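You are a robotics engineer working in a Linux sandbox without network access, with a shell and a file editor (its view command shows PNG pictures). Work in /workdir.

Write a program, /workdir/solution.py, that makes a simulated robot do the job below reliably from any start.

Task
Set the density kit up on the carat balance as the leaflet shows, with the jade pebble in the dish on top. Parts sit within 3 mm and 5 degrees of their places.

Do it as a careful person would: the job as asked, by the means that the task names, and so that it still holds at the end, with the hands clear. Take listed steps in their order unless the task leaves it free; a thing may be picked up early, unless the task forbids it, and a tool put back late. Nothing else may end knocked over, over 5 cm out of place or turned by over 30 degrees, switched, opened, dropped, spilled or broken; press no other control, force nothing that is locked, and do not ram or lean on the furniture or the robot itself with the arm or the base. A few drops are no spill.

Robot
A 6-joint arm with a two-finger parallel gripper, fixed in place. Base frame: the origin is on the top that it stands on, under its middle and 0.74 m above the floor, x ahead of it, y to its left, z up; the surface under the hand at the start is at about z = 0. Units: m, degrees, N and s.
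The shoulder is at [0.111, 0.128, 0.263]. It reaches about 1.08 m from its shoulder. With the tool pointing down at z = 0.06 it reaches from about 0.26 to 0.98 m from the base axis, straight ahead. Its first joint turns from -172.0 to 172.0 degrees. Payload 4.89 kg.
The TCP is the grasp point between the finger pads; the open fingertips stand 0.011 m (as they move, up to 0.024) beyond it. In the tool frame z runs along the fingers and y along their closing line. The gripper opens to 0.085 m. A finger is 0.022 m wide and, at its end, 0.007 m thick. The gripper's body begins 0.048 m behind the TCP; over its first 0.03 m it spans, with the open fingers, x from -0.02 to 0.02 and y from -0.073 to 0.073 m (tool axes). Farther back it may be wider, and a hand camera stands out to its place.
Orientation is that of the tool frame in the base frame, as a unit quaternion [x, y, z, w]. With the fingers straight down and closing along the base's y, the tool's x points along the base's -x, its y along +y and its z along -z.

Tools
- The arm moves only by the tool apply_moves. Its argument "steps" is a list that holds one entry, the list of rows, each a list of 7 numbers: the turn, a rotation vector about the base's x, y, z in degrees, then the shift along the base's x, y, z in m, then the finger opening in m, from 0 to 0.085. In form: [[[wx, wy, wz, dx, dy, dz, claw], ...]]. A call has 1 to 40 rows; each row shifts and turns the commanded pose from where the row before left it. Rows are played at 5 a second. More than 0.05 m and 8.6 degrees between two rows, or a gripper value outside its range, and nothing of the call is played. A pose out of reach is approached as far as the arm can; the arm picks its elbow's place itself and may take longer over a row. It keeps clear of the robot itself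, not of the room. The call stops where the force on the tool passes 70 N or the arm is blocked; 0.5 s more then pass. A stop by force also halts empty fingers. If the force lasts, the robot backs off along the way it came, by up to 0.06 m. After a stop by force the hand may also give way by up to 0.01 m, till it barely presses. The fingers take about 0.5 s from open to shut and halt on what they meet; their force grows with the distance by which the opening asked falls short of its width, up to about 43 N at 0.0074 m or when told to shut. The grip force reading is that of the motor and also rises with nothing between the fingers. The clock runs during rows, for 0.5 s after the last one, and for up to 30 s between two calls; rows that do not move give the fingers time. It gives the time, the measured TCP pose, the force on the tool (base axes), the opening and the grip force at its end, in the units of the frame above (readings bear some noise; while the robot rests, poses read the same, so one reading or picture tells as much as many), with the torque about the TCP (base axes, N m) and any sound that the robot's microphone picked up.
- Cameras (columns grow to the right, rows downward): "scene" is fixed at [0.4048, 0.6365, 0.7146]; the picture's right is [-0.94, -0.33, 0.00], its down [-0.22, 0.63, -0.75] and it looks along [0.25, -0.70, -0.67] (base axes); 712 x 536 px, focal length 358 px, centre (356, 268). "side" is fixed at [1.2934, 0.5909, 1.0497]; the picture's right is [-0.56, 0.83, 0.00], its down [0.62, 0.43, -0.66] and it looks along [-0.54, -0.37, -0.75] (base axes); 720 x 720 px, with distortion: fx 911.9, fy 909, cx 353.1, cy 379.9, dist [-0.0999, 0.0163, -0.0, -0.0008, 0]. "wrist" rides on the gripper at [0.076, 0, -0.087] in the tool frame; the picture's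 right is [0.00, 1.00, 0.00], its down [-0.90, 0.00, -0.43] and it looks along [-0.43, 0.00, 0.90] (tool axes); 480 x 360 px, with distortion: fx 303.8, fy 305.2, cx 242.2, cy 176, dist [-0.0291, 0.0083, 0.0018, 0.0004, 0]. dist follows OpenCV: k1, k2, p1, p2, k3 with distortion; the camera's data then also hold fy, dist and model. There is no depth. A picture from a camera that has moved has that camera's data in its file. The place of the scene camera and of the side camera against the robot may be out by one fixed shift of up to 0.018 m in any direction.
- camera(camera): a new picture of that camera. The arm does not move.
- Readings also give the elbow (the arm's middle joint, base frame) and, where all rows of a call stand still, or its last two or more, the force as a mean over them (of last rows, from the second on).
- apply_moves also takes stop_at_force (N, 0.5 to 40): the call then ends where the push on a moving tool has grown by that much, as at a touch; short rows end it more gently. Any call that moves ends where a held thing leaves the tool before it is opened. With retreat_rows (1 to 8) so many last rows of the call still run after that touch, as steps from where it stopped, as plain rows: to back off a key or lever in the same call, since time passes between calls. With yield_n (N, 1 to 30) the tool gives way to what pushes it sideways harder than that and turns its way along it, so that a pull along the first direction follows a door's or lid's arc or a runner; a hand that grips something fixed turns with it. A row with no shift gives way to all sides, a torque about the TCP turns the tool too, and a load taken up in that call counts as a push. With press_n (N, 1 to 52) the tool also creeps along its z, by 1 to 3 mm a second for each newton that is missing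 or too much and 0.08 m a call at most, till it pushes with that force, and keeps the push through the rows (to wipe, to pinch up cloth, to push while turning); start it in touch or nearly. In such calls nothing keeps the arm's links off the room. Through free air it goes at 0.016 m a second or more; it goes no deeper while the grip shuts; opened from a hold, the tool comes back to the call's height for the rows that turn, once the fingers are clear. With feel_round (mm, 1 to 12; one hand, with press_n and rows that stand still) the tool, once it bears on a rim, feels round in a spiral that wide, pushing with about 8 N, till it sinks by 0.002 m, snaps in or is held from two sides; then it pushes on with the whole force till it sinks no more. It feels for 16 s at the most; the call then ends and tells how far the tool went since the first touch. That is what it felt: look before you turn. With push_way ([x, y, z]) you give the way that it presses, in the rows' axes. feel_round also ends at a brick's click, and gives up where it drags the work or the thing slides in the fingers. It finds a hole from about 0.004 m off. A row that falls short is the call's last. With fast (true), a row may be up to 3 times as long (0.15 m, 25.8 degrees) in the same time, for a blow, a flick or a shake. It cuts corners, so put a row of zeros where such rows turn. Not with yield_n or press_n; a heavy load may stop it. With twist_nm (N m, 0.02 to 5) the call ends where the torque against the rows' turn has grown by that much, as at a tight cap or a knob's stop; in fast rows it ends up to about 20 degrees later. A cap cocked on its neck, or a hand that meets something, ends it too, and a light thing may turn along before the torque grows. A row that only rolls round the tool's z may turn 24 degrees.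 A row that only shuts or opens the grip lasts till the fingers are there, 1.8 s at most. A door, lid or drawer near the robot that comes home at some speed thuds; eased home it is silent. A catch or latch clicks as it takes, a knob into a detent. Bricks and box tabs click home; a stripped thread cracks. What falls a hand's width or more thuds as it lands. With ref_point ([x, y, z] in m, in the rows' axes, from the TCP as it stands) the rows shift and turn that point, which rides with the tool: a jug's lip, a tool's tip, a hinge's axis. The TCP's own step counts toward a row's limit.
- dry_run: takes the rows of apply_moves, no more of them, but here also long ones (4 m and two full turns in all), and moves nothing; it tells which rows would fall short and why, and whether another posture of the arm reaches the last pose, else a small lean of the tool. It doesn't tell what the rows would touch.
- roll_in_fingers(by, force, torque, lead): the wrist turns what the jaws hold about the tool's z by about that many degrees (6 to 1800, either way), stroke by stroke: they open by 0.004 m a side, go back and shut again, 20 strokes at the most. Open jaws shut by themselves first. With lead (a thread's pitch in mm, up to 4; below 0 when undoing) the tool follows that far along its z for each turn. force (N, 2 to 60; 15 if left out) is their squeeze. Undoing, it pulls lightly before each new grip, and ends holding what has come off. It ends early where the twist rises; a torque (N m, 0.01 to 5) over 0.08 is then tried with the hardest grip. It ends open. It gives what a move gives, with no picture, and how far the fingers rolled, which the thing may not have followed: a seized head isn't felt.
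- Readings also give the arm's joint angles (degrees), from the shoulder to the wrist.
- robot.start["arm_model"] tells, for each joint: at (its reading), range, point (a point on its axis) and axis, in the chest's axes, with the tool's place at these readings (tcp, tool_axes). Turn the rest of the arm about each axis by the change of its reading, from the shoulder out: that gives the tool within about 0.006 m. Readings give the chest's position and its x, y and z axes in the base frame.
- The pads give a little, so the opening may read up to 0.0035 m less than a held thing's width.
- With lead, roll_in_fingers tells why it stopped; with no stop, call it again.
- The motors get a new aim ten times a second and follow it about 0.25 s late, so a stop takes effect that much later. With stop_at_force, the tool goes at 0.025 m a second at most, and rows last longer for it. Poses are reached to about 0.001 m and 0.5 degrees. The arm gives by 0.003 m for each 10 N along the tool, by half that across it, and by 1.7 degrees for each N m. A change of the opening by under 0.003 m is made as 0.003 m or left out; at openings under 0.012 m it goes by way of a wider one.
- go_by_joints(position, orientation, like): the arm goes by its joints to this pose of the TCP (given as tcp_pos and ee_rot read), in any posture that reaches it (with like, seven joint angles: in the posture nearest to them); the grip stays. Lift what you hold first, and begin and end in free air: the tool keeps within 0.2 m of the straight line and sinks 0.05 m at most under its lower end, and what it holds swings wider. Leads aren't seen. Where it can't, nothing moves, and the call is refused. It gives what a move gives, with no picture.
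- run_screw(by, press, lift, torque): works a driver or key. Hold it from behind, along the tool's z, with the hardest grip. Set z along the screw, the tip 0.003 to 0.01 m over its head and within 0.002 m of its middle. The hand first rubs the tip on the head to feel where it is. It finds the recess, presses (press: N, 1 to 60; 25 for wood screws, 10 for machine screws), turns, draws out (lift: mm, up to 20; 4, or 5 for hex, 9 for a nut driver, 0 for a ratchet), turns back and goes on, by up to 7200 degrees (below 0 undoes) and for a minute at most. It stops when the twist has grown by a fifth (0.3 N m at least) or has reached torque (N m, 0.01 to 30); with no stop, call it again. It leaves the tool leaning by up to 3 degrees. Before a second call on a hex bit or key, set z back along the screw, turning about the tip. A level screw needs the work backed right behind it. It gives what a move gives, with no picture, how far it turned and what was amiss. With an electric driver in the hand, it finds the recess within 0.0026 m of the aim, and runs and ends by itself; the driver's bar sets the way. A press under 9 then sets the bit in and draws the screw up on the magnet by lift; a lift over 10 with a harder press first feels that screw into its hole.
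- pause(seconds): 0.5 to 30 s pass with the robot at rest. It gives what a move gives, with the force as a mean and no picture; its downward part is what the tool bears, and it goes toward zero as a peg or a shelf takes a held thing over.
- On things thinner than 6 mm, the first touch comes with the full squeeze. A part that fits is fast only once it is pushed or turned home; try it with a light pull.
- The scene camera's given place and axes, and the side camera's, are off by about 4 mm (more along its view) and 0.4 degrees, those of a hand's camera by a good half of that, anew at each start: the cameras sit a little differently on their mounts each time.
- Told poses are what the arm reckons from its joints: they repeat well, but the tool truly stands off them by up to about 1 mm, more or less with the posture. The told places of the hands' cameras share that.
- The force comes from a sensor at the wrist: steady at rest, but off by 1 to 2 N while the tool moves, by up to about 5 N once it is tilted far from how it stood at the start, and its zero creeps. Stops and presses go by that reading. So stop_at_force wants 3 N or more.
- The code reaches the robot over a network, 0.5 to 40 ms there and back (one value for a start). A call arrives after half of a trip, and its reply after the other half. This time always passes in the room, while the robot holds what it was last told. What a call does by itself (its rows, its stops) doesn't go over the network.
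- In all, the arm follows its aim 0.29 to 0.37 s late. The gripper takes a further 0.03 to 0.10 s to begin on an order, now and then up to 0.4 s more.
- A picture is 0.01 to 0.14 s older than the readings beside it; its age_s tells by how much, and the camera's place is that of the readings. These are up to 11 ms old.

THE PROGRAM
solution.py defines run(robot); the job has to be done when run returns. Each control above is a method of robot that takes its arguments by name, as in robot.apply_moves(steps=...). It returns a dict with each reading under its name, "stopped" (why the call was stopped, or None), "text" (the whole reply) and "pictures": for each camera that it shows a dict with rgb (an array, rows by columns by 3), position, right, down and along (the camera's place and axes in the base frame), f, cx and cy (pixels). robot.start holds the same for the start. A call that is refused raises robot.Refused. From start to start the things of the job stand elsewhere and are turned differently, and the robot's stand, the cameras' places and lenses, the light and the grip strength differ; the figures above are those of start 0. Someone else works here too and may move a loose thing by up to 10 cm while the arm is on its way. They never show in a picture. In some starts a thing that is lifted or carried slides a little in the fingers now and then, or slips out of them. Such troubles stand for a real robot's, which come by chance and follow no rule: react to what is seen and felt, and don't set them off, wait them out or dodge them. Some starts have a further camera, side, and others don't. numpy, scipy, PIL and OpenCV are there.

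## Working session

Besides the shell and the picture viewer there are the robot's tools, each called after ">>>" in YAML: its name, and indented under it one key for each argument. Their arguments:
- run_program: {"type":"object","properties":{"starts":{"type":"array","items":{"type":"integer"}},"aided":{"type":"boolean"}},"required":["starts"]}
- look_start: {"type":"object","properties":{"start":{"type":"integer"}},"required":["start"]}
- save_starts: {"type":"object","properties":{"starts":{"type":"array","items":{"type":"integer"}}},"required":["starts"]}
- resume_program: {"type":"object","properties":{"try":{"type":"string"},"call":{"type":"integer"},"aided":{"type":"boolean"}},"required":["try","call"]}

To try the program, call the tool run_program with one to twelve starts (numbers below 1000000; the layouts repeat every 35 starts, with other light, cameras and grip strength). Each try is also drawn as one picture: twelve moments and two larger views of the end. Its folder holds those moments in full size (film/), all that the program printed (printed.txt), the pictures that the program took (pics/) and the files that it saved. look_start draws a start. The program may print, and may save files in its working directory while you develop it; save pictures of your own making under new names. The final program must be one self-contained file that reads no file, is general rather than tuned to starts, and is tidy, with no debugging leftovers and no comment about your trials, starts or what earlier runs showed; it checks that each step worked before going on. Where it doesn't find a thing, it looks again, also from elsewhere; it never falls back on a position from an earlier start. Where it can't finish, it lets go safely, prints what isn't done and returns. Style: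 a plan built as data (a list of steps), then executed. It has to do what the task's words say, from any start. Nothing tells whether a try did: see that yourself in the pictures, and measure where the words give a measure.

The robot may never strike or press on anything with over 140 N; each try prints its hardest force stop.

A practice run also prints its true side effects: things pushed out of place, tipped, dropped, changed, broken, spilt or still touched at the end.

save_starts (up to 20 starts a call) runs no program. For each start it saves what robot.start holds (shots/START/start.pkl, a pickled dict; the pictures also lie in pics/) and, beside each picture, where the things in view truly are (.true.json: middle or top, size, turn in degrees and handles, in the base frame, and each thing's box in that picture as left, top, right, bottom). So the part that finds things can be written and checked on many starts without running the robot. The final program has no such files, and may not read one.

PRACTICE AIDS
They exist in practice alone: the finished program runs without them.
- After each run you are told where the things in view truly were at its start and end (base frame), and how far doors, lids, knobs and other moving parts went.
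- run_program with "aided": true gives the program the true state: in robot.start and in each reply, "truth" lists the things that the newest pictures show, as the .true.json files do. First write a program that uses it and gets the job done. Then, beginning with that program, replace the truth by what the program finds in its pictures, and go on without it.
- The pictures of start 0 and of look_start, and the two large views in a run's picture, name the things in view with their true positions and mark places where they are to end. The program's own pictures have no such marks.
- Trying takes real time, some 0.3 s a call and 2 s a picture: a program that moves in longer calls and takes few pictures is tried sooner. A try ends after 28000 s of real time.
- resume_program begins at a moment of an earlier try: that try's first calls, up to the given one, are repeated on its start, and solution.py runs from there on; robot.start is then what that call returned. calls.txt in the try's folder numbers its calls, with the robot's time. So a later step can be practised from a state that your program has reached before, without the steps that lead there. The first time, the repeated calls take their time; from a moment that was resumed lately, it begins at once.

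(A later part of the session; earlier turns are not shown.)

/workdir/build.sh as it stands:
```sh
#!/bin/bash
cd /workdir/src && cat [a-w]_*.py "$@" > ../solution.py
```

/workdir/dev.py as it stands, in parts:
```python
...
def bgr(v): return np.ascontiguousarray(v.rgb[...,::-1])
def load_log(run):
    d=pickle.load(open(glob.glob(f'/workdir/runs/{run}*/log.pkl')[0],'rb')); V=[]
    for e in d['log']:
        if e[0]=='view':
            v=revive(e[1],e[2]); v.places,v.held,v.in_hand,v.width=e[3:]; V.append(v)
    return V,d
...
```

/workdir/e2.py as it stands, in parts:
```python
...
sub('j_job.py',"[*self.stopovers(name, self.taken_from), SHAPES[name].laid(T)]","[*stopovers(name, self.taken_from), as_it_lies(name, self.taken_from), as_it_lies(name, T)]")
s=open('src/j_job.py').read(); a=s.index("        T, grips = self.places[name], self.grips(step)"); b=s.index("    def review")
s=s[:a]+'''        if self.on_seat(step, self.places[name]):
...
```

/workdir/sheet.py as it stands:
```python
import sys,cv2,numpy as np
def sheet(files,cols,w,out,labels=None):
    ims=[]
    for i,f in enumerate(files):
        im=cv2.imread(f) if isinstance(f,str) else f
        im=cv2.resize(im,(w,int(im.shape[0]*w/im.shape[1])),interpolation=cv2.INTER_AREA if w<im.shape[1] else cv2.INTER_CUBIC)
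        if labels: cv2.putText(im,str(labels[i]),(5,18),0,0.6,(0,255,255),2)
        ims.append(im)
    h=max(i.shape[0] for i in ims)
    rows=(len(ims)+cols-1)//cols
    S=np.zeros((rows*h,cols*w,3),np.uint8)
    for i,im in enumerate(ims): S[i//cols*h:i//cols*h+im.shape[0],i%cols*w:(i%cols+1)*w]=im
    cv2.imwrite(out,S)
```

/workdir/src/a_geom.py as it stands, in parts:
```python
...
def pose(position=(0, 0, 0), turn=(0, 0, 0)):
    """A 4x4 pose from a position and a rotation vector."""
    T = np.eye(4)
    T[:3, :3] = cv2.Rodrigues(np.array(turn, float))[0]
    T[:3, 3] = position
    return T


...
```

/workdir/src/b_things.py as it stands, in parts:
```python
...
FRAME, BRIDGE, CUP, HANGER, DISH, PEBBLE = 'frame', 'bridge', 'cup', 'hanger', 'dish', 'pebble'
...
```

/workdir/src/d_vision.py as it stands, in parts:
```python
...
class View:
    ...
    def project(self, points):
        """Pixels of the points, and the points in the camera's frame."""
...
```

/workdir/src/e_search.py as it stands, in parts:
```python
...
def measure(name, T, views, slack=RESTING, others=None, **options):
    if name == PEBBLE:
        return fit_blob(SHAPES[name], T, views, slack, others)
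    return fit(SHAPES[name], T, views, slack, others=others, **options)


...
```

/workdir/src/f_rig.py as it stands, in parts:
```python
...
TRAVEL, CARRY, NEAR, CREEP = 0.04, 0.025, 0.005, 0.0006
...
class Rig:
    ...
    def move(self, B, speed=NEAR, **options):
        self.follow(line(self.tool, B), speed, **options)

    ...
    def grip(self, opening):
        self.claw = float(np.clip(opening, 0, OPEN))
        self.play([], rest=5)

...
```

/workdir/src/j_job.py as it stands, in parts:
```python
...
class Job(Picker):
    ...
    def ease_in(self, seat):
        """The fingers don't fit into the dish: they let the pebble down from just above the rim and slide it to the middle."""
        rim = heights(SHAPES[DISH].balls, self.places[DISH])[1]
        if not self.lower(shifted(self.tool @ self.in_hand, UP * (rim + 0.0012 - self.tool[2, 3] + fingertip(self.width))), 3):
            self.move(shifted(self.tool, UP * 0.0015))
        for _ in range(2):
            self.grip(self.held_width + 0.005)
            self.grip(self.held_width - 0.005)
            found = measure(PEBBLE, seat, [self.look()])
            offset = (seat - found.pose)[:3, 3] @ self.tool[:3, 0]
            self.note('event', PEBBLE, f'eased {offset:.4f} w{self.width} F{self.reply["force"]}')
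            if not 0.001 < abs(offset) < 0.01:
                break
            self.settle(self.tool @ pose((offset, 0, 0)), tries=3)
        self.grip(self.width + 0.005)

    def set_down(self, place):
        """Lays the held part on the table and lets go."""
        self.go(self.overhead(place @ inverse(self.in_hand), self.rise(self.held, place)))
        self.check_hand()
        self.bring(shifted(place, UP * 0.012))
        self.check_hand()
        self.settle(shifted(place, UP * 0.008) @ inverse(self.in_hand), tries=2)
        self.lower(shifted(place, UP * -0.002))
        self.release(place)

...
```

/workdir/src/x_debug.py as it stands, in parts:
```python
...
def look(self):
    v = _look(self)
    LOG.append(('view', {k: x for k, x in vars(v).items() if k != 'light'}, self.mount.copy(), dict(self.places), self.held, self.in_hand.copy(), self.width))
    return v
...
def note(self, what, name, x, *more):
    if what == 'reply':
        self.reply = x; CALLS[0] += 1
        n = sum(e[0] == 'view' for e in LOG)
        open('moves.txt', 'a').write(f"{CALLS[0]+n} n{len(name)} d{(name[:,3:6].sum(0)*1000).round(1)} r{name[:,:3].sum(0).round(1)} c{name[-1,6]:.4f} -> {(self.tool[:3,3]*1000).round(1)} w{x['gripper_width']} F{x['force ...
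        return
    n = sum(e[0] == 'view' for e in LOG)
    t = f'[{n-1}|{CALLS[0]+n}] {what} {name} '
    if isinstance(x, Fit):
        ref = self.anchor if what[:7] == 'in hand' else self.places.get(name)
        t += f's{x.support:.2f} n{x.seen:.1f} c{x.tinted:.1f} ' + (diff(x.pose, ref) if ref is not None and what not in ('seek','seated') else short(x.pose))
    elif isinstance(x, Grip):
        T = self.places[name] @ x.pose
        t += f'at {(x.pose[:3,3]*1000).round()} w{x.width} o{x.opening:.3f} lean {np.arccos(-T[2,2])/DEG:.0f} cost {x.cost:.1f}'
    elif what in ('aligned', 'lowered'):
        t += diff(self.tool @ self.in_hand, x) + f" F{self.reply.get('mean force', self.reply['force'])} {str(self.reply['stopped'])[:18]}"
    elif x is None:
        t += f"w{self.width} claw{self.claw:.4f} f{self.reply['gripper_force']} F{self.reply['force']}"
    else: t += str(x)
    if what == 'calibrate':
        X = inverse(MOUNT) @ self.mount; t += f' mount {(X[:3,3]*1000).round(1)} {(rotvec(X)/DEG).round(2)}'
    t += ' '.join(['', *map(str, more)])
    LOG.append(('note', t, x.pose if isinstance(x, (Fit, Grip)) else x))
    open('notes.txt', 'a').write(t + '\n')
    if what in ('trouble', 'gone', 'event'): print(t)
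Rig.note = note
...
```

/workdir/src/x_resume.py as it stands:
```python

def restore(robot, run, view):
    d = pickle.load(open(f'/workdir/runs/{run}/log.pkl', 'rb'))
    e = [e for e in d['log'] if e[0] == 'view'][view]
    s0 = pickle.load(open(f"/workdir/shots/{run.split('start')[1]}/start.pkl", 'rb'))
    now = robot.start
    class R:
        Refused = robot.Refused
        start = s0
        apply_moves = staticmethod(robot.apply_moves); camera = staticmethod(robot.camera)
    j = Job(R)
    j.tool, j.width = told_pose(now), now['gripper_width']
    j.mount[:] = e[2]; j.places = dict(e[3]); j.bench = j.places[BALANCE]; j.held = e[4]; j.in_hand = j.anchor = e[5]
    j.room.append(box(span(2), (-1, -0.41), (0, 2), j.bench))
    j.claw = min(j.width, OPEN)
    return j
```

```bash
cd /workdir && python3 - <<'E'
s=open('src/j_job.py').read(); a=s.index("        for _ in range(2):\n            self.grip(self.held_width + 0.005)"); b=s.index("    def set_down")
s=s[:a]+'''        self.grip(self.held_width + 0.005)
        self.grip(self.held_width - 0.005)
        offset = (seat - measure(PEBBLE, seat, [self.look()]).pose)[:3, 3] @ self.tool[:3, 0]
        self.note('eased', PEBBLE, f'{offset:.4f} w{self.width}')
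        if 0.0018 < abs(offset) < 0.01:
            self.move(self.tool @ pose((offset, 0, 0)), 2 * CREEP, stop_at_force=4)
        self.grip(self.width + 0.005)

'''+s[b:]
open('src/j_job.py','w').write(s)
E
sed -i "s/if what in ('trouble', 'gone', 'event'): print(t)/if what in ('gone', 'event') and 'slid' not in t: print(t[:90])/" src/x_debug.py; ./build.sh x_debug.py
```

```text
(no output)
```

>>> run_program:
  starts: [65,52,40,46,59,63,54,47,62,69,44,38]

```text
start 65: the program ran to its end; ended at 582 s after 264 calls; force stops 0; side effects: none; picture: runs/021_start65/film.png
truly, at the start (base frame, m): weighing frame middle [0.632, -0.491, 0.072], turned 130.0 degrees; beaker bridge middle [0.792, -0.324, 0.018], turned -120.0 degrees; density cup middle [0.716, -0.57, 0.035], turned 98.0 degrees; basket hanger middle [0.225, -0.157, 0.043], turned -175.0 degrees; weighing dish middle [0.466, -0.099, 0.011], turned -26.0 degrees; jade pebble middle [0.422, 0.039, 0.008], turned -164.0 degrees; leaflet middle [0.388, -0.541, 0.133], turned 138.0 degrees; hanger rest middle [0.288, -0.138, 0.056], turned 147.0 degrees; sample bag middle [-0.058, -0.206, 0.01], turned 129.0 degrees; carat balance middle [0.507, -0.27, 0.04], turned 135.0 degrees
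truly, at the end (base frame, m): weighing frame middle [0.484, -0.294, 0.138], turned 135.0 degrees; beaker bridge middle [0.485, -0.293, 0.08], turned 135.0 degrees; density cup middle [0.484, -0.294, 0.128], turned 99.0 degrees; basket hanger middle [0.484, -0.294, 0.162], turned 135.0 degrees; weighing dish middle [0.484, -0.294, 0.218], turned -42.0 degrees; jade pebble middle [0.485, -0.293, 0.228], turned 149.0 degrees; carat balance middle [0.507, -0.27, 0.04], turned 135.0 degrees; leaflet middle [0.388, -0.541, 0.133], turned 138.0 degrees; hanger rest middle [0.288, -0.138, 0.056], turned 147.0 degrees
The density kit is set up, with the pebble in the dish.

start 52: the program ran to its end; ended at 615 s after 267 calls; force stops 0; side effects: none; picture: runs/021_start52/film.png
truly, at the start (base frame, m): weighing frame middle [0.782, 0.13, 0.072], turned -163.0 degrees; beaker bridge middle [0.777, 0.245, 0.018], turned 156.0 degrees; density cup middle [0.938, 0.033, 0.035], turned -71.0 degrees; basket hanger middle [0.439, 0.057, 0.065], turned -86.0 degrees; weighing dish middle [0.552, 0.304, 0.011], turned 152.0 degrees; jade pebble middle [0.281, 0.238, 0.008], turned -118.0 degrees; hanger rest middle [0.375, 0.067, 0.056], turned -163.0 degrees; carat balance middle [0.6, 0.117, 0.04], turned 180.0 degrees
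truly, at the end (base frame, m): weighing frame middle [0.6, 0.085, 0.138], turned -180.0 degrees; beaker bridge middle [0.6, 0.085, 0.08], turned -180.0 degrees; density cup middle [0.6, 0.086, 0.128], turned -64.0 degrees; basket hanger middle [0.6, 0.085, 0.162], turned 0.0 degrees; weighing dish middle [0.601, 0.085, 0.218], turned 133.0 degrees; jade pebble middle [0.601, 0.086, 0.228], turned -141.0 degrees; carat balance middle [0.6, 0.118, 0.04], turned -180.0 degrees; hanger rest middle [0.375, 0.067, 0.056], turned -163.0 degrees; leaflet middle [0.723, -0.211, 0.133], turned 180.0 degrees
[33|87] event bridge not in: 0.0010 0.0054 0.2
Not done: put the bridge into the two slots.

start 40: the program ran to its end; ended at 600 s after 264 calls; force stops 0; side effects: none; picture: runs/021_start40/film.png
truly, at the start (base frame, m): weighing frame middle [0.799, 0.071, 0.072], turned 175.0 degrees; beaker bridge middle [0.943, 0.084, 0.018], turned -127.0 degrees; density cup middle [0.811, -0.049, 0.035], turned 87.0 degrees; basket hanger middle [0.428, -0.127, 0.053], turned 164.0 degrees; weighing dish middle [0.655, 0.203, 0.011], turned -104.0 degrees; jade pebble middle [0.279, -0.048, 0.008], turned -117.0 degrees; carat balance middle [0.6, 0.017, 0.04], turned 180.0 degrees; hanger rest middle [0.38, -0.045, 0.056], turned 180.0 degrees; leaflet middle [0.54, -0.32, 0.133], turned -178.0 degrees
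truly, at the end (base frame, m): weighing frame middle [0.6, -0.015, 0.138], turned -180.0 degrees; beaker bridge middle [0.6, -0.015, 0.08], turned 180.0 degrees; density cup middle [0.601, -0.015, 0.128], turned 81.0 degrees; basket hanger middle [0.6, -0.015, 0.162], turned -180.0 degrees; weighing dish middle [0.6, -0.014, 0.218], turned -123.0 degrees; jade pebble middle [0.604, -0.022, 0.229], turned -37.0 degrees; carat balance middle [0.6, 0.017, 0.04], turned -180.0 degrees; hanger rest middle [0.38, -0.045, 0.056], turned 180.0 degrees; leaflet middle [0.54, -0.32, 0.133], turned -178.0 degrees
no free way was found for the arm; trying again
The density kit is set up, with the pebble in the dish.

start 46: the program ran to its end; ended at 570 s after 265 calls; force stops 0; side effects: none; picture: runs/021_start46/film.png
truly, at the start (base frame, m): weighing frame middle [0.777, -0.056, 0.072], turned 150.0 degrees; beaker bridge middle [0.73, 0.084, 0.018], turned 144.0 degrees; density cup middle [0.775, -0.23, 0.035], turned -77.0 degrees; basket hanger middle [0.342, -0.233, 0.053], turned -153.0 degrees; weighing dish middle [0.459, 0.09, 0.011], turned 38.0 degrees; jade pebble middle [0.294, -0.006, 0.008], turned -150.0 degrees; carat balance middle [0.55, -0.083, 0.04], turned 180.0 degrees; hanger rest middle [0.33, -0.145, 0.056], turned 180.0 degrees
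truly, at the end (base frame, m): weighing frame middle [0.55, -0.115, 0.138], turned 180.0 degrees; beaker bridge middle [0.55, -0.115, 0.08], turned -180.0 degrees; density cup middle [0.549, -0.116, 0.128], turned -84.0 degrees; basket hanger middle [0.55, -0.115, 0.162], turned 180.0 degrees; weighing dish middle [0.55, -0.115, 0.218], turned -5.0 degrees; jade pebble middle [0.549, -0.115, 0.228], turned -136.0 degrees; carat balance middle [0.55, -0.083, 0.04], turned -180.0 degrees; hanger rest middle [0.33, -0.145, 0.056], turned 180.0 degrees; leaflet middle [0.517, -0.405, 0.133], turned 177.0 degrees
The density kit is set up, with the pebble in the dish.

start 59: the program ran to its end; ended at 560 s after 259 calls; force stops 0; side effects: none; picture: runs/021_start59/film.png
truly, at the start (base frame, m): weighing frame middle [0.776, -0.013, 0.072], turned 165.0 degrees; beaker bridge middle [0.756, 0.239, 0.018], turned -84.0 degrees; density cup middle [0.743, 0.067, 0.035], turned 13.0 degrees; basket hanger middle [0.403, -0.072, 0.053], turned -112.0 degrees; weighing dish middle [0.312, 0.242, 0.011], turned -49.0 degrees; jade pebble middle [0.241, 0.158, 0.008], turned -155.0 degrees; carat balance middle [0.55, 0.067, 0.04], turned 180.0 degrees; hanger rest middle [0.327, -0.034, 0.056], turned -164.0 degrees
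truly, at the end (base frame, m): weighing frame middle [0.55, 0.035, 0.138], turned 180.0 degrees; beaker bridge middle [0.55, 0.035, 0.08], turned 0.0 degrees; density cup middle [0.551, 0.035, 0.128], turned 3.0 degrees; basket hanger middle [0.549, 0.035, 0.162], turned 0.0 degrees; weighing dish middle [0.55, 0.035, 0.218], turned -78.0 degrees; jade pebble middle [0.552, 0.038, 0.228], turned 175.0 degrees; carat balance middle [0.55, 0.067, 0.04], turned -180.0 degrees; hanger rest middle [0.327, -0.034, 0.056], turned -164.0 degrees; leaflet middle [0.587, -0.261, 0.133], turned -179.0 degrees
Not done: put the bridge into the two slots.

start 63: the program ran to its end; ended at 581 s after 263 calls; force stops 0; side effects: none; picture: runs/021_start63/film.png
truly, at the start (base frame, m): weighing frame middle [0.777, -0.182, 0.072], turned -147.0 degrees; beaker bridge middle [0.813, -0.065, 0.018], turned -153.0 degrees; density cup middle [0.971, 0.024, 0.035], turned -21.0 degrees; basket hanger middle [0.458, -0.037, 0.053], turned -89.0 degrees; weighing dish middle [0.441, 0.072, 0.011], turned -71.0 degrees; jade pebble middle [0.261, -0.128, 0.008], turned -171.0 degrees; leaflet middle [0.518, -0.376, 0.133], turned 169.0 degrees; carat balance middle [0.6, -0.083, 0.04], turned 180.0 degrees; hanger rest middle [0.38, -0.145, 0.056], turned 180.0 degrees
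truly, at the end (base frame, m): weighing frame middle [0.6, -0.115, 0.138], turned 180.0 degrees; beaker bridge middle [0.599, -0.115, 0.08], turned -180.0 degrees; density cup middle [0.599, -0.115, 0.128], turned -138.0 degrees; basket hanger middle [0.6, -0.115, 0.162], turned 180.0 degrees; weighing dish middle [0.599, -0.115, 0.218], turned -84.0 degrees; jade pebble middle [0.599, -0.113, 0.228], turned -144.0 degrees; carat balance middle [0.6, -0.083, 0.04], turned -180.0 degrees; hanger rest middle [0.38, -0.145, 0.056], turned 180.0 degrees; leaflet middle [0.518, -0.376, 0.133], turned 169.0 degrees
[33|90] event bridge not in: 0.0007 0.0047 0.3
The density kit is set up, with the pebble in the dish.

start 54: the program ran to its end; ended at 576 s after 261 calls; force stops 0; side effects: none; picture: runs/021_start54/film.png
truly, at the start (base frame, m): weighing frame middle [0.722, -0.136, 0.072], turned -172.0 degrees; beaker bridge middle [0.717, 0.038, 0.018], turned -93.0 degrees; density cup middle [0.705, -0.052, 0.035], turned -78.0 degrees; basket hanger middle [0.453, 0.131, 0.053], turned 177.0 degrees; weighing dish middle [0.335, 0.08, 0.011], turned -173.0 degrees; jade pebble middle [0.181, 0.038, 0.008], turned 172.0 degrees; carat balance middle [0.5, -0.033, 0.04], turned 180.0 degrees
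truly, at the end (base frame, m): weighing frame middle [0.5, -0.065, 0.138], turned -180.0 degrees; beaker bridge middle [0.5, -0.065, 0.08], turned 180.0 degrees; density cup middle [0.5, -0.065, 0.128], turned -92.0 degrees; basket hanger middle [0.501, -0.065, 0.162], turned -180.0 degrees; weighing dish middle [0.501, -0.065, 0.218], turned 176.0 degrees; jade pebble middle [0.505, -0.064, 0.228], turned -177.0 degrees; carat balance middle [0.5, -0.032, 0.04], turned 180.0 degrees; hanger rest middle [0.28, -0.095, 0.056], turned 180.0 degrees; leaflet middle [0.633, -0.362, 0.133], turned -180.0 degrees
The density kit is set up, with the pebble in the dish.

start 47: the program ran to its end; ended at 496 s after 230 calls; force stops 0; side effects: none; picture: runs/021_start47/film.png
truly, at the start (base frame, m): weighing frame middle [0.731, -0.031, 0.072], turned -159.0 degrees; beaker bridge middle [0.762, 0.095, 0.018], turned 157.0 degrees; density cup middle [0.885, 0.146, 0.035], turned -91.0 degrees; basket hanger middle [0.261, 0.113, 0.053], turned -104.0 degrees; weighing dish middle [0.539, 0.202, 0.011], turned 95.0 degrees; jade pebble middle [0.203, 0.145, 0.008], turned -116.0 degrees; carat balance middle [0.55, 0.017, 0.04], turned 180.0 degrees; hanger rest middle [0.337, 0.071, 0.056], turned -147.0 degrees
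truly, at the end (base frame, m): weighing frame middle [0.549, -0.015, 0.138], turned 180.0 degrees; beaker bridge middle [0.549, -0.015, 0.08], turned -180.0 degrees; density cup middle [0.846, -0.02, 0.026], turned -108.0 degrees; basket hanger middle [0.261, 0.113, 0.053], turned -104.0 degrees; weighing dish middle [0.539, 0.202, 0.011], turned 95.0 degrees; jade pebble middle [0.203, 0.145, 0.008], turned -116.0 degrees; sample bag middle [0.105, -0.337, 0.01], turned 174.0 degrees; sample bag middle [-0.02, -0.345, 0.01], turned -173.0 degrees
the cup can't be seen in the same place any more; trying again
the arm stopped short of its aim (stopped in row 17: the held thing left the tool; the commanded pose is now the measured one); trying again
[52|143] event cup slipped [0.677 0.012 0.235]
Stopped: the cup isn't to be seen.
Not done: put the cup into the bridge's ring.
Not done: put the hanger onto the frame's pins.
Not done: put the dish onto the hanger's pin.
Not done: put the pebble into the dish.

start 62: the program ran to its end; ended at 566 s after 266 calls; force stops 0; side effects: none; picture: runs/021_start62/film.png
truly, at the start (base frame, m): weighing frame middle [0.755, -0.161, 0.072], turned 169.0 degrees; beaker bridge middle [0.764, -0.014, 0.018], turned -101.0 degrees; density cup middle [0.808, 0.1, 0.035], turned -104.0 degrees; basket hanger middle [0.446, 0.204, 0.053], turned 40.0 degrees; weighing dish middle [0.364, 0.059, 0.011], turned 7.0 degrees; jade pebble middle [0.223, -0.01, 0.008], turned -143.0 degrees; leaflet middle [0.644, -0.32, 0.133], turned 179.0 degrees; carat balance middle [0.55, 0.017, 0.04], turned 180.0 degrees; hanger rest middle [0.33, -0.045, 0.056], turned 180.0 degrees
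truly, at the end (base frame, m): weighing frame middle [0.55, -0.015, 0.138], turned 180.0 degrees; beaker bridge middle [0.55, -0.015, 0.08], turned 0.0 degrees; density cup middle [0.55, -0.016, 0.128], turned -122.0 degrees; basket hanger middle [0.551, -0.014, 0.162], turned 0.0 degrees; weighing dish middle [0.551, -0.014, 0.218], turned 8.0 degrees; jade pebble middle [0.553, -0.007, 0.228], turned -131.0 degrees; carat balance middle [0.55, 0.017, 0.04], turned -180.0 degrees; hanger rest middle [0.33, -0.045, 0.056], turned 180.0 degrees; leaflet middle [0.644, -0.32, 0.133], turned 179.0 degrees
The density kit is set up, with the pebble in the dish.

start 69: the program ran to its end; ended at 26 s after 10 calls; force stops 0; side effects: none; picture: runs/021_start69/film.png
truly, at the start (base frame, m): weighing frame middle [-0.007, -0.798, 0.072], turned 93.0 degrees; beaker bridge middle [0.229, -0.858, 0.018], turned -148.0 degrees; density cup middle [0.089, -0.841, 0.035], turned -24.0 degrees; basket hanger middle [0.178, -0.301, 0.053], turned -64.0 degrees; weighing dish middle [0.196, -0.404, 0.011], turned 85.0 degrees; jade pebble middle [0.167, -0.265, 0.008], turned 148.0 degrees
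truly, at the end (base frame, m): weighing frame middle [-0.007, -0.798, 0.072], turned 93.0 degrees; beaker bridge middle [0.229, -0.858, 0.018], turned -148.0 degrees; density cup middle [0.089, -0.841, 0.035], turned -24.0 degrees; basket hanger middle [0.178, -0.301, 0.053], turned -64.0 degrees; weighing dish middle [0.196, -0.404, 0.011], turned 85.0 degrees; jade pebble middle [0.167, -0.265, 0.008], turned 148.0 degrees
Stopped: the balance isn't to be seen.
Not done: put the frame onto the pan's pins.
Not done: put the bridge into the two slots.
Not done: put the cup into the bridge's ring.
Not done: put the hanger onto the frame's pins.
Not done: put the dish onto the hanger's pin.
Not done: put the pebble into the dish.

start 44: the program ran to its end; ended at 574 s after 261 calls; force stops 0; side effects: none; picture: runs/021_start44/film.png
truly, at the start (base frame, m): weighing frame middle [0.785, 0.002, 0.072], turned 179.0 degrees; beaker bridge middle [0.99, 0.166, 0.018], turned 47.0 degrees; density cup middle [0.729, 0.199, 0.035], turned -19.0 degrees; basket hanger middle [0.508, 0.233, 0.053], turned 171.0 degrees; weighing dish middle [0.362, 0.128, 0.011], turned 96.0 degrees; jade pebble middle [0.275, 0.118, 0.008], turned -177.0 degrees; carat balance middle [0.55, 0.067, 0.04], turned 180.0 degrees; hanger rest middle [0.33, 0.005, 0.056], turned 180.0 degrees
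truly, at the end (base frame, m): weighing frame middle [0.55, 0.035, 0.138], turned 180.0 degrees; beaker bridge middle [0.55, 0.035, 0.08], turned 0.0 degrees; density cup middle [0.55, 0.035, 0.128], turned -37.0 degrees; basket hanger middle [0.55, 0.035, 0.162], turned 180.0 degrees; weighing dish middle [0.551, 0.035, 0.218], turned 86.0 degrees; jade pebble middle [0.551, 0.036, 0.228], turned 171.0 degrees; carat balance middle [0.55, 0.067, 0.04], turned 180.0 degrees; leaflet middle [0.466, -0.218, 0.133], turned 168.0 degrees; hanger rest middle [0.33, 0.005, 0.056], turned 180.0 degrees
The density kit is set up, with the pebble in the dish.

start 38: the program ran to its end; ended at 212 s after 93 calls; force stops 0; side effects: none; picture: runs/021_start38/film.png
truly, at the start (base frame, m): weighing frame middle [0.783, -0.136, 0.072], turned -177.0 degrees; beaker bridge middle [0.82, 0.02, 0.018], turned 43.0 degrees; density cup middle [0.964, -0.176, 0.035], turned 126.0 degrees; basket hanger middle [0.414, -0.169, 0.053], turned 116.0 degrees; weighing dish middle [0.448, 0.027, 0.011], turned 87.0 degrees; jade pebble middle [0.433, 0.107, 0.008], turned 174.0 degrees; leaflet middle [0.527, -0.359, 0.133], turned -179.0 degrees; hanger rest middle [0.371, -0.084, 0.056], turned 171.0 degrees; carat balance middle [0.6, -0.033, 0.04], turned 180.0 degrees; sample bag middle [0.155, -0.387, 0.01], turned 174.0 degrees
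truly, at the end (base frame, m): weighing frame middle [0.901, -0.118, 0.058], turned -178.0 degrees; beaker bridge middle [0.82, 0.02, 0.018], turned 43.0 degrees; density cup middle [0.964, -0.176, 0.035], turned 126.0 degrees; basket hanger middle [0.414, -0.169, 0.053], turned 116.0 degrees; weighing dish middle [0.448, 0.027, 0.011], turned 87.0 degrees; jade pebble middle [0.433, 0.107, 0.008], turned 174.0 degrees; hanger rest middle [0.371, -0.084, 0.056], turned 171.0 degrees; sample bag middle [0.155, -0.387, 0.01], turned 174.0 degrees; leaflet middle [0.527, -0.359, 0.133], turned -179.0 degrees; sample bag middle [0.03, -0.395, 0.01], turned -173.0 degrees
the arm stopped short of its aim (stopped in row 5: the held thing left the tool; the commanded pose is now the measured one); trying again
[17|46] event frame slipped [ 0.717 -0.11   0.121]
Stopped: the frame isn't to be seen.
Not done: put the frame onto the pan's pins.
Not done: put the bridge into the two slots.
Not done: put the cup into the bridge's ring.
Not done: put the hanger onto the frame's pins.
Not done: put the dish onto the hanger's pin.
Not done: put the pebble into the dish.
```

```bash
cd /workdir; cat > t1.py <<'E'
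from dev import *
ims=[]
for run,c in (('021_start47',(.846,-.02,.026)),('021_start38',(.901,-.118,.058))):
    V,d=load_log(run); c=np.array(c); k=max(i for i,v in enumerate(V) if v.held)
    sc=sorted(range(k+1,len(V)),key=lambda i:np.linalg.norm(V[i].project(c[None])[0][0]-(240,150))+300*np.linalg.norm(V[i].eye-c))
    for i in sc[:3]:
        v=V[i]; p=((v.project(c[None])[0][0]+.5)*3).astype(int); im=cv2.resize(bgr(v),None,fx=3,fy=3,interpolation=cv2.INTER_CUBIC)
        ims.append(cv2.copyMakeBorder(im,400,400,400,400,0)[p[1]+150:p[1]+650,p[0]+150:p[0]+650]); print(i,end=' ')
cv2.imwrite('v/a.png',np.vstack([np.hstack(ims[:3]),np.hstack(ims[3:])]))
E
python3 t1.py; tail -5 runs/021_start38/notes.txt | cut -c1-120;  sed 's/  */ /g' runs/021_start47/moves.txt | grep -B6 -A1 "held thing" | cut -c1-150; sed 's/  */ /g' runs/021_start38/moves.txt | grep -B3 -A1 "held thing" | cut -c1-150
```

```text
62 77 63 35 25 34 [17|46] event frame slipped [ 0.717 -0.11   0.121]
[21|55] seek frame s0.36 n2.3 c1.0 [696.2 -27.4  64.5] y-89.9 t89.1
[27|67] seek frame s0.36 n1.9 c1.0 [507.4 -96.8  74.9] y90.1 t92.8
[33|79] seek frame s0.32 n3.3 c1.0 [507.2 -96.8  74.7] y90.2 t92.9
[39|91] seek frame s0.37 n7.0 c1.0 [ 903.1 -126.    -0.7] y3.3 t0.1
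134 n7 d[ 0.4 -0.5 -37.7] r[0.1 0.6 0. ] c0.0770 -> [956.6 91.5 110.8] w0.0771 F[0.6, -0.3, 0.9] None
136 n15 d[ -0.1 0.3 -44.9] r[ 0.1 0.1 -0. ] c0.0770 -> [956.8 91.5 65.9] w0.0771 F[-0.5, -0.6, 0.9] None
137 n4 d[-0.3 0.3 -0. ] r[-0.3 -0.7 0. ] c0.0770 -> [956.5 91.7 65.9] w0.0771 F[-0.7, -0.1, 0.5] None
138 n5 d[0. 0. 0.] r[0. 0. 0.] c0.0480 -> [956.4 91.7 66.1] w0.0512 F[-0.3, 0.0, 0.9] None
139 n11 d[ 0. 0. 15.] r[0. 0. 0.] c0.0480 -> [956. 91.7 80.7] w0.0512 F[-0.1, -0.6, 0.3] None
140 n15 d[ 0.4 0. 119.5] r[0. 0. 0.] c0.0480 -> [956.2 91.6 200.3] w0.0512 F[0.3, -0.6, -0.1] None
142 n25 d[-406.1 -105.2 96.4] r[ -0.7 0.8 -15. ] c0.0480 -> [677.8 12.9 299.9] w0.0472 F[0.0, -0.3, 0.7] stopped in row 17: the held thing left t
143 n4 d[0. 0. 0.] r[0. 0. 0.] c0.0480 -> [677.8 12.9 299.9] w0.0472 F[0.3, -0.1, 0.7] None
41 n5 d[0. 0. 0.] r[0. 0. 0.] c0.0000 -> [ 731.2 -139. 122.2] w0.008 F[1.0, 0.2, 0.1] None
42 n11 d[ 0. 0. 15.] r[0. 0. 0.] c0.0000 -> [ 730.5 -138.8 136.5] w0.008 F[0.6, 0.3, -1.6] None
43 n15 d[ 0.7 -0.2 121. ] r[-0. 0.3 -0. ] c0.0000 -> [ 731. -138. 257.5] w0.008 F[0.7, 0.1, -1.8] None
45 n14 d[-183.4 72.3 -36.6] r[ 0. -0.1 -3. ] c0.0000 -> [ 663.8 -112.2 244.2] w0.0 F[0.7, -0.1, 0.1] stopped in row 5: the held thing left th
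46 n4 d[0. 0. 0.] r[0. 0. 0.] c0.0000 -> [ 663.9 -112.3 244. ] w0.0 F[1.0, 0.0, 0.0] None
```

View /workdir/v/a.png

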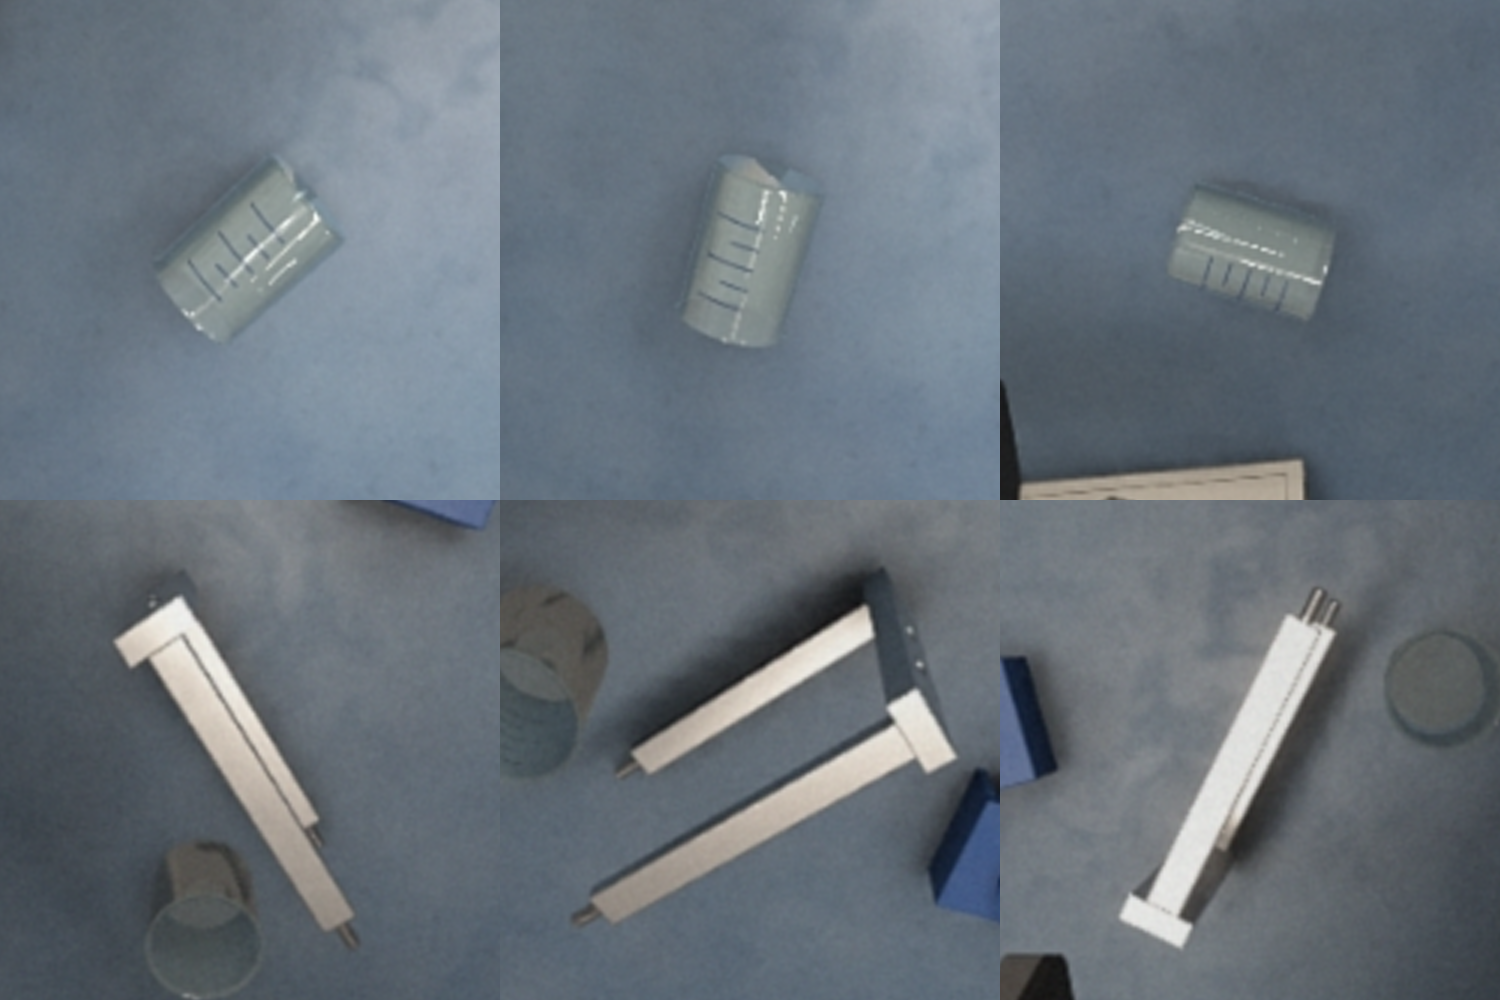

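```bash
cd /workdir && ls && wc -l src/*
```

```text
build.sh
dev.py
dims.py
dims2.py
dims3.py
e1.py
e2.py
e3.py
e4.py
e5.py
ed.py
g.py
old
pics
refine.py
runs
sheet.py
shots
show.py
solution.py
src
start0
summ.py
summ.txt
t1.py
t_bal.py
t_col.py
t_det.py
t_hand.py
t_peb.py
t_pick.py
t_scene.py
t_seek.py
t_wire.py
tri.py
v
v1.py
   186 src/a_geom.py
    72 src/b_shape.py
   129 src/b_things.py
   162 src/c_arm.py
   239 src/d_vision.py
   178 src/e_search.py
   170 src/f_rig.py
    86 src/g_plan.py
   169 src/h_find.py
   115 src/i_pick.py
   285 src/j_job.py
    25 src/x_arm.py
    60 src/x_collect.py
    45 src/x_debug.py
    24 src/x_dish.py
     5 src/x_peb.py
    16 src/x_resume.py
    28 src/x_survey.py
  1994 total
```

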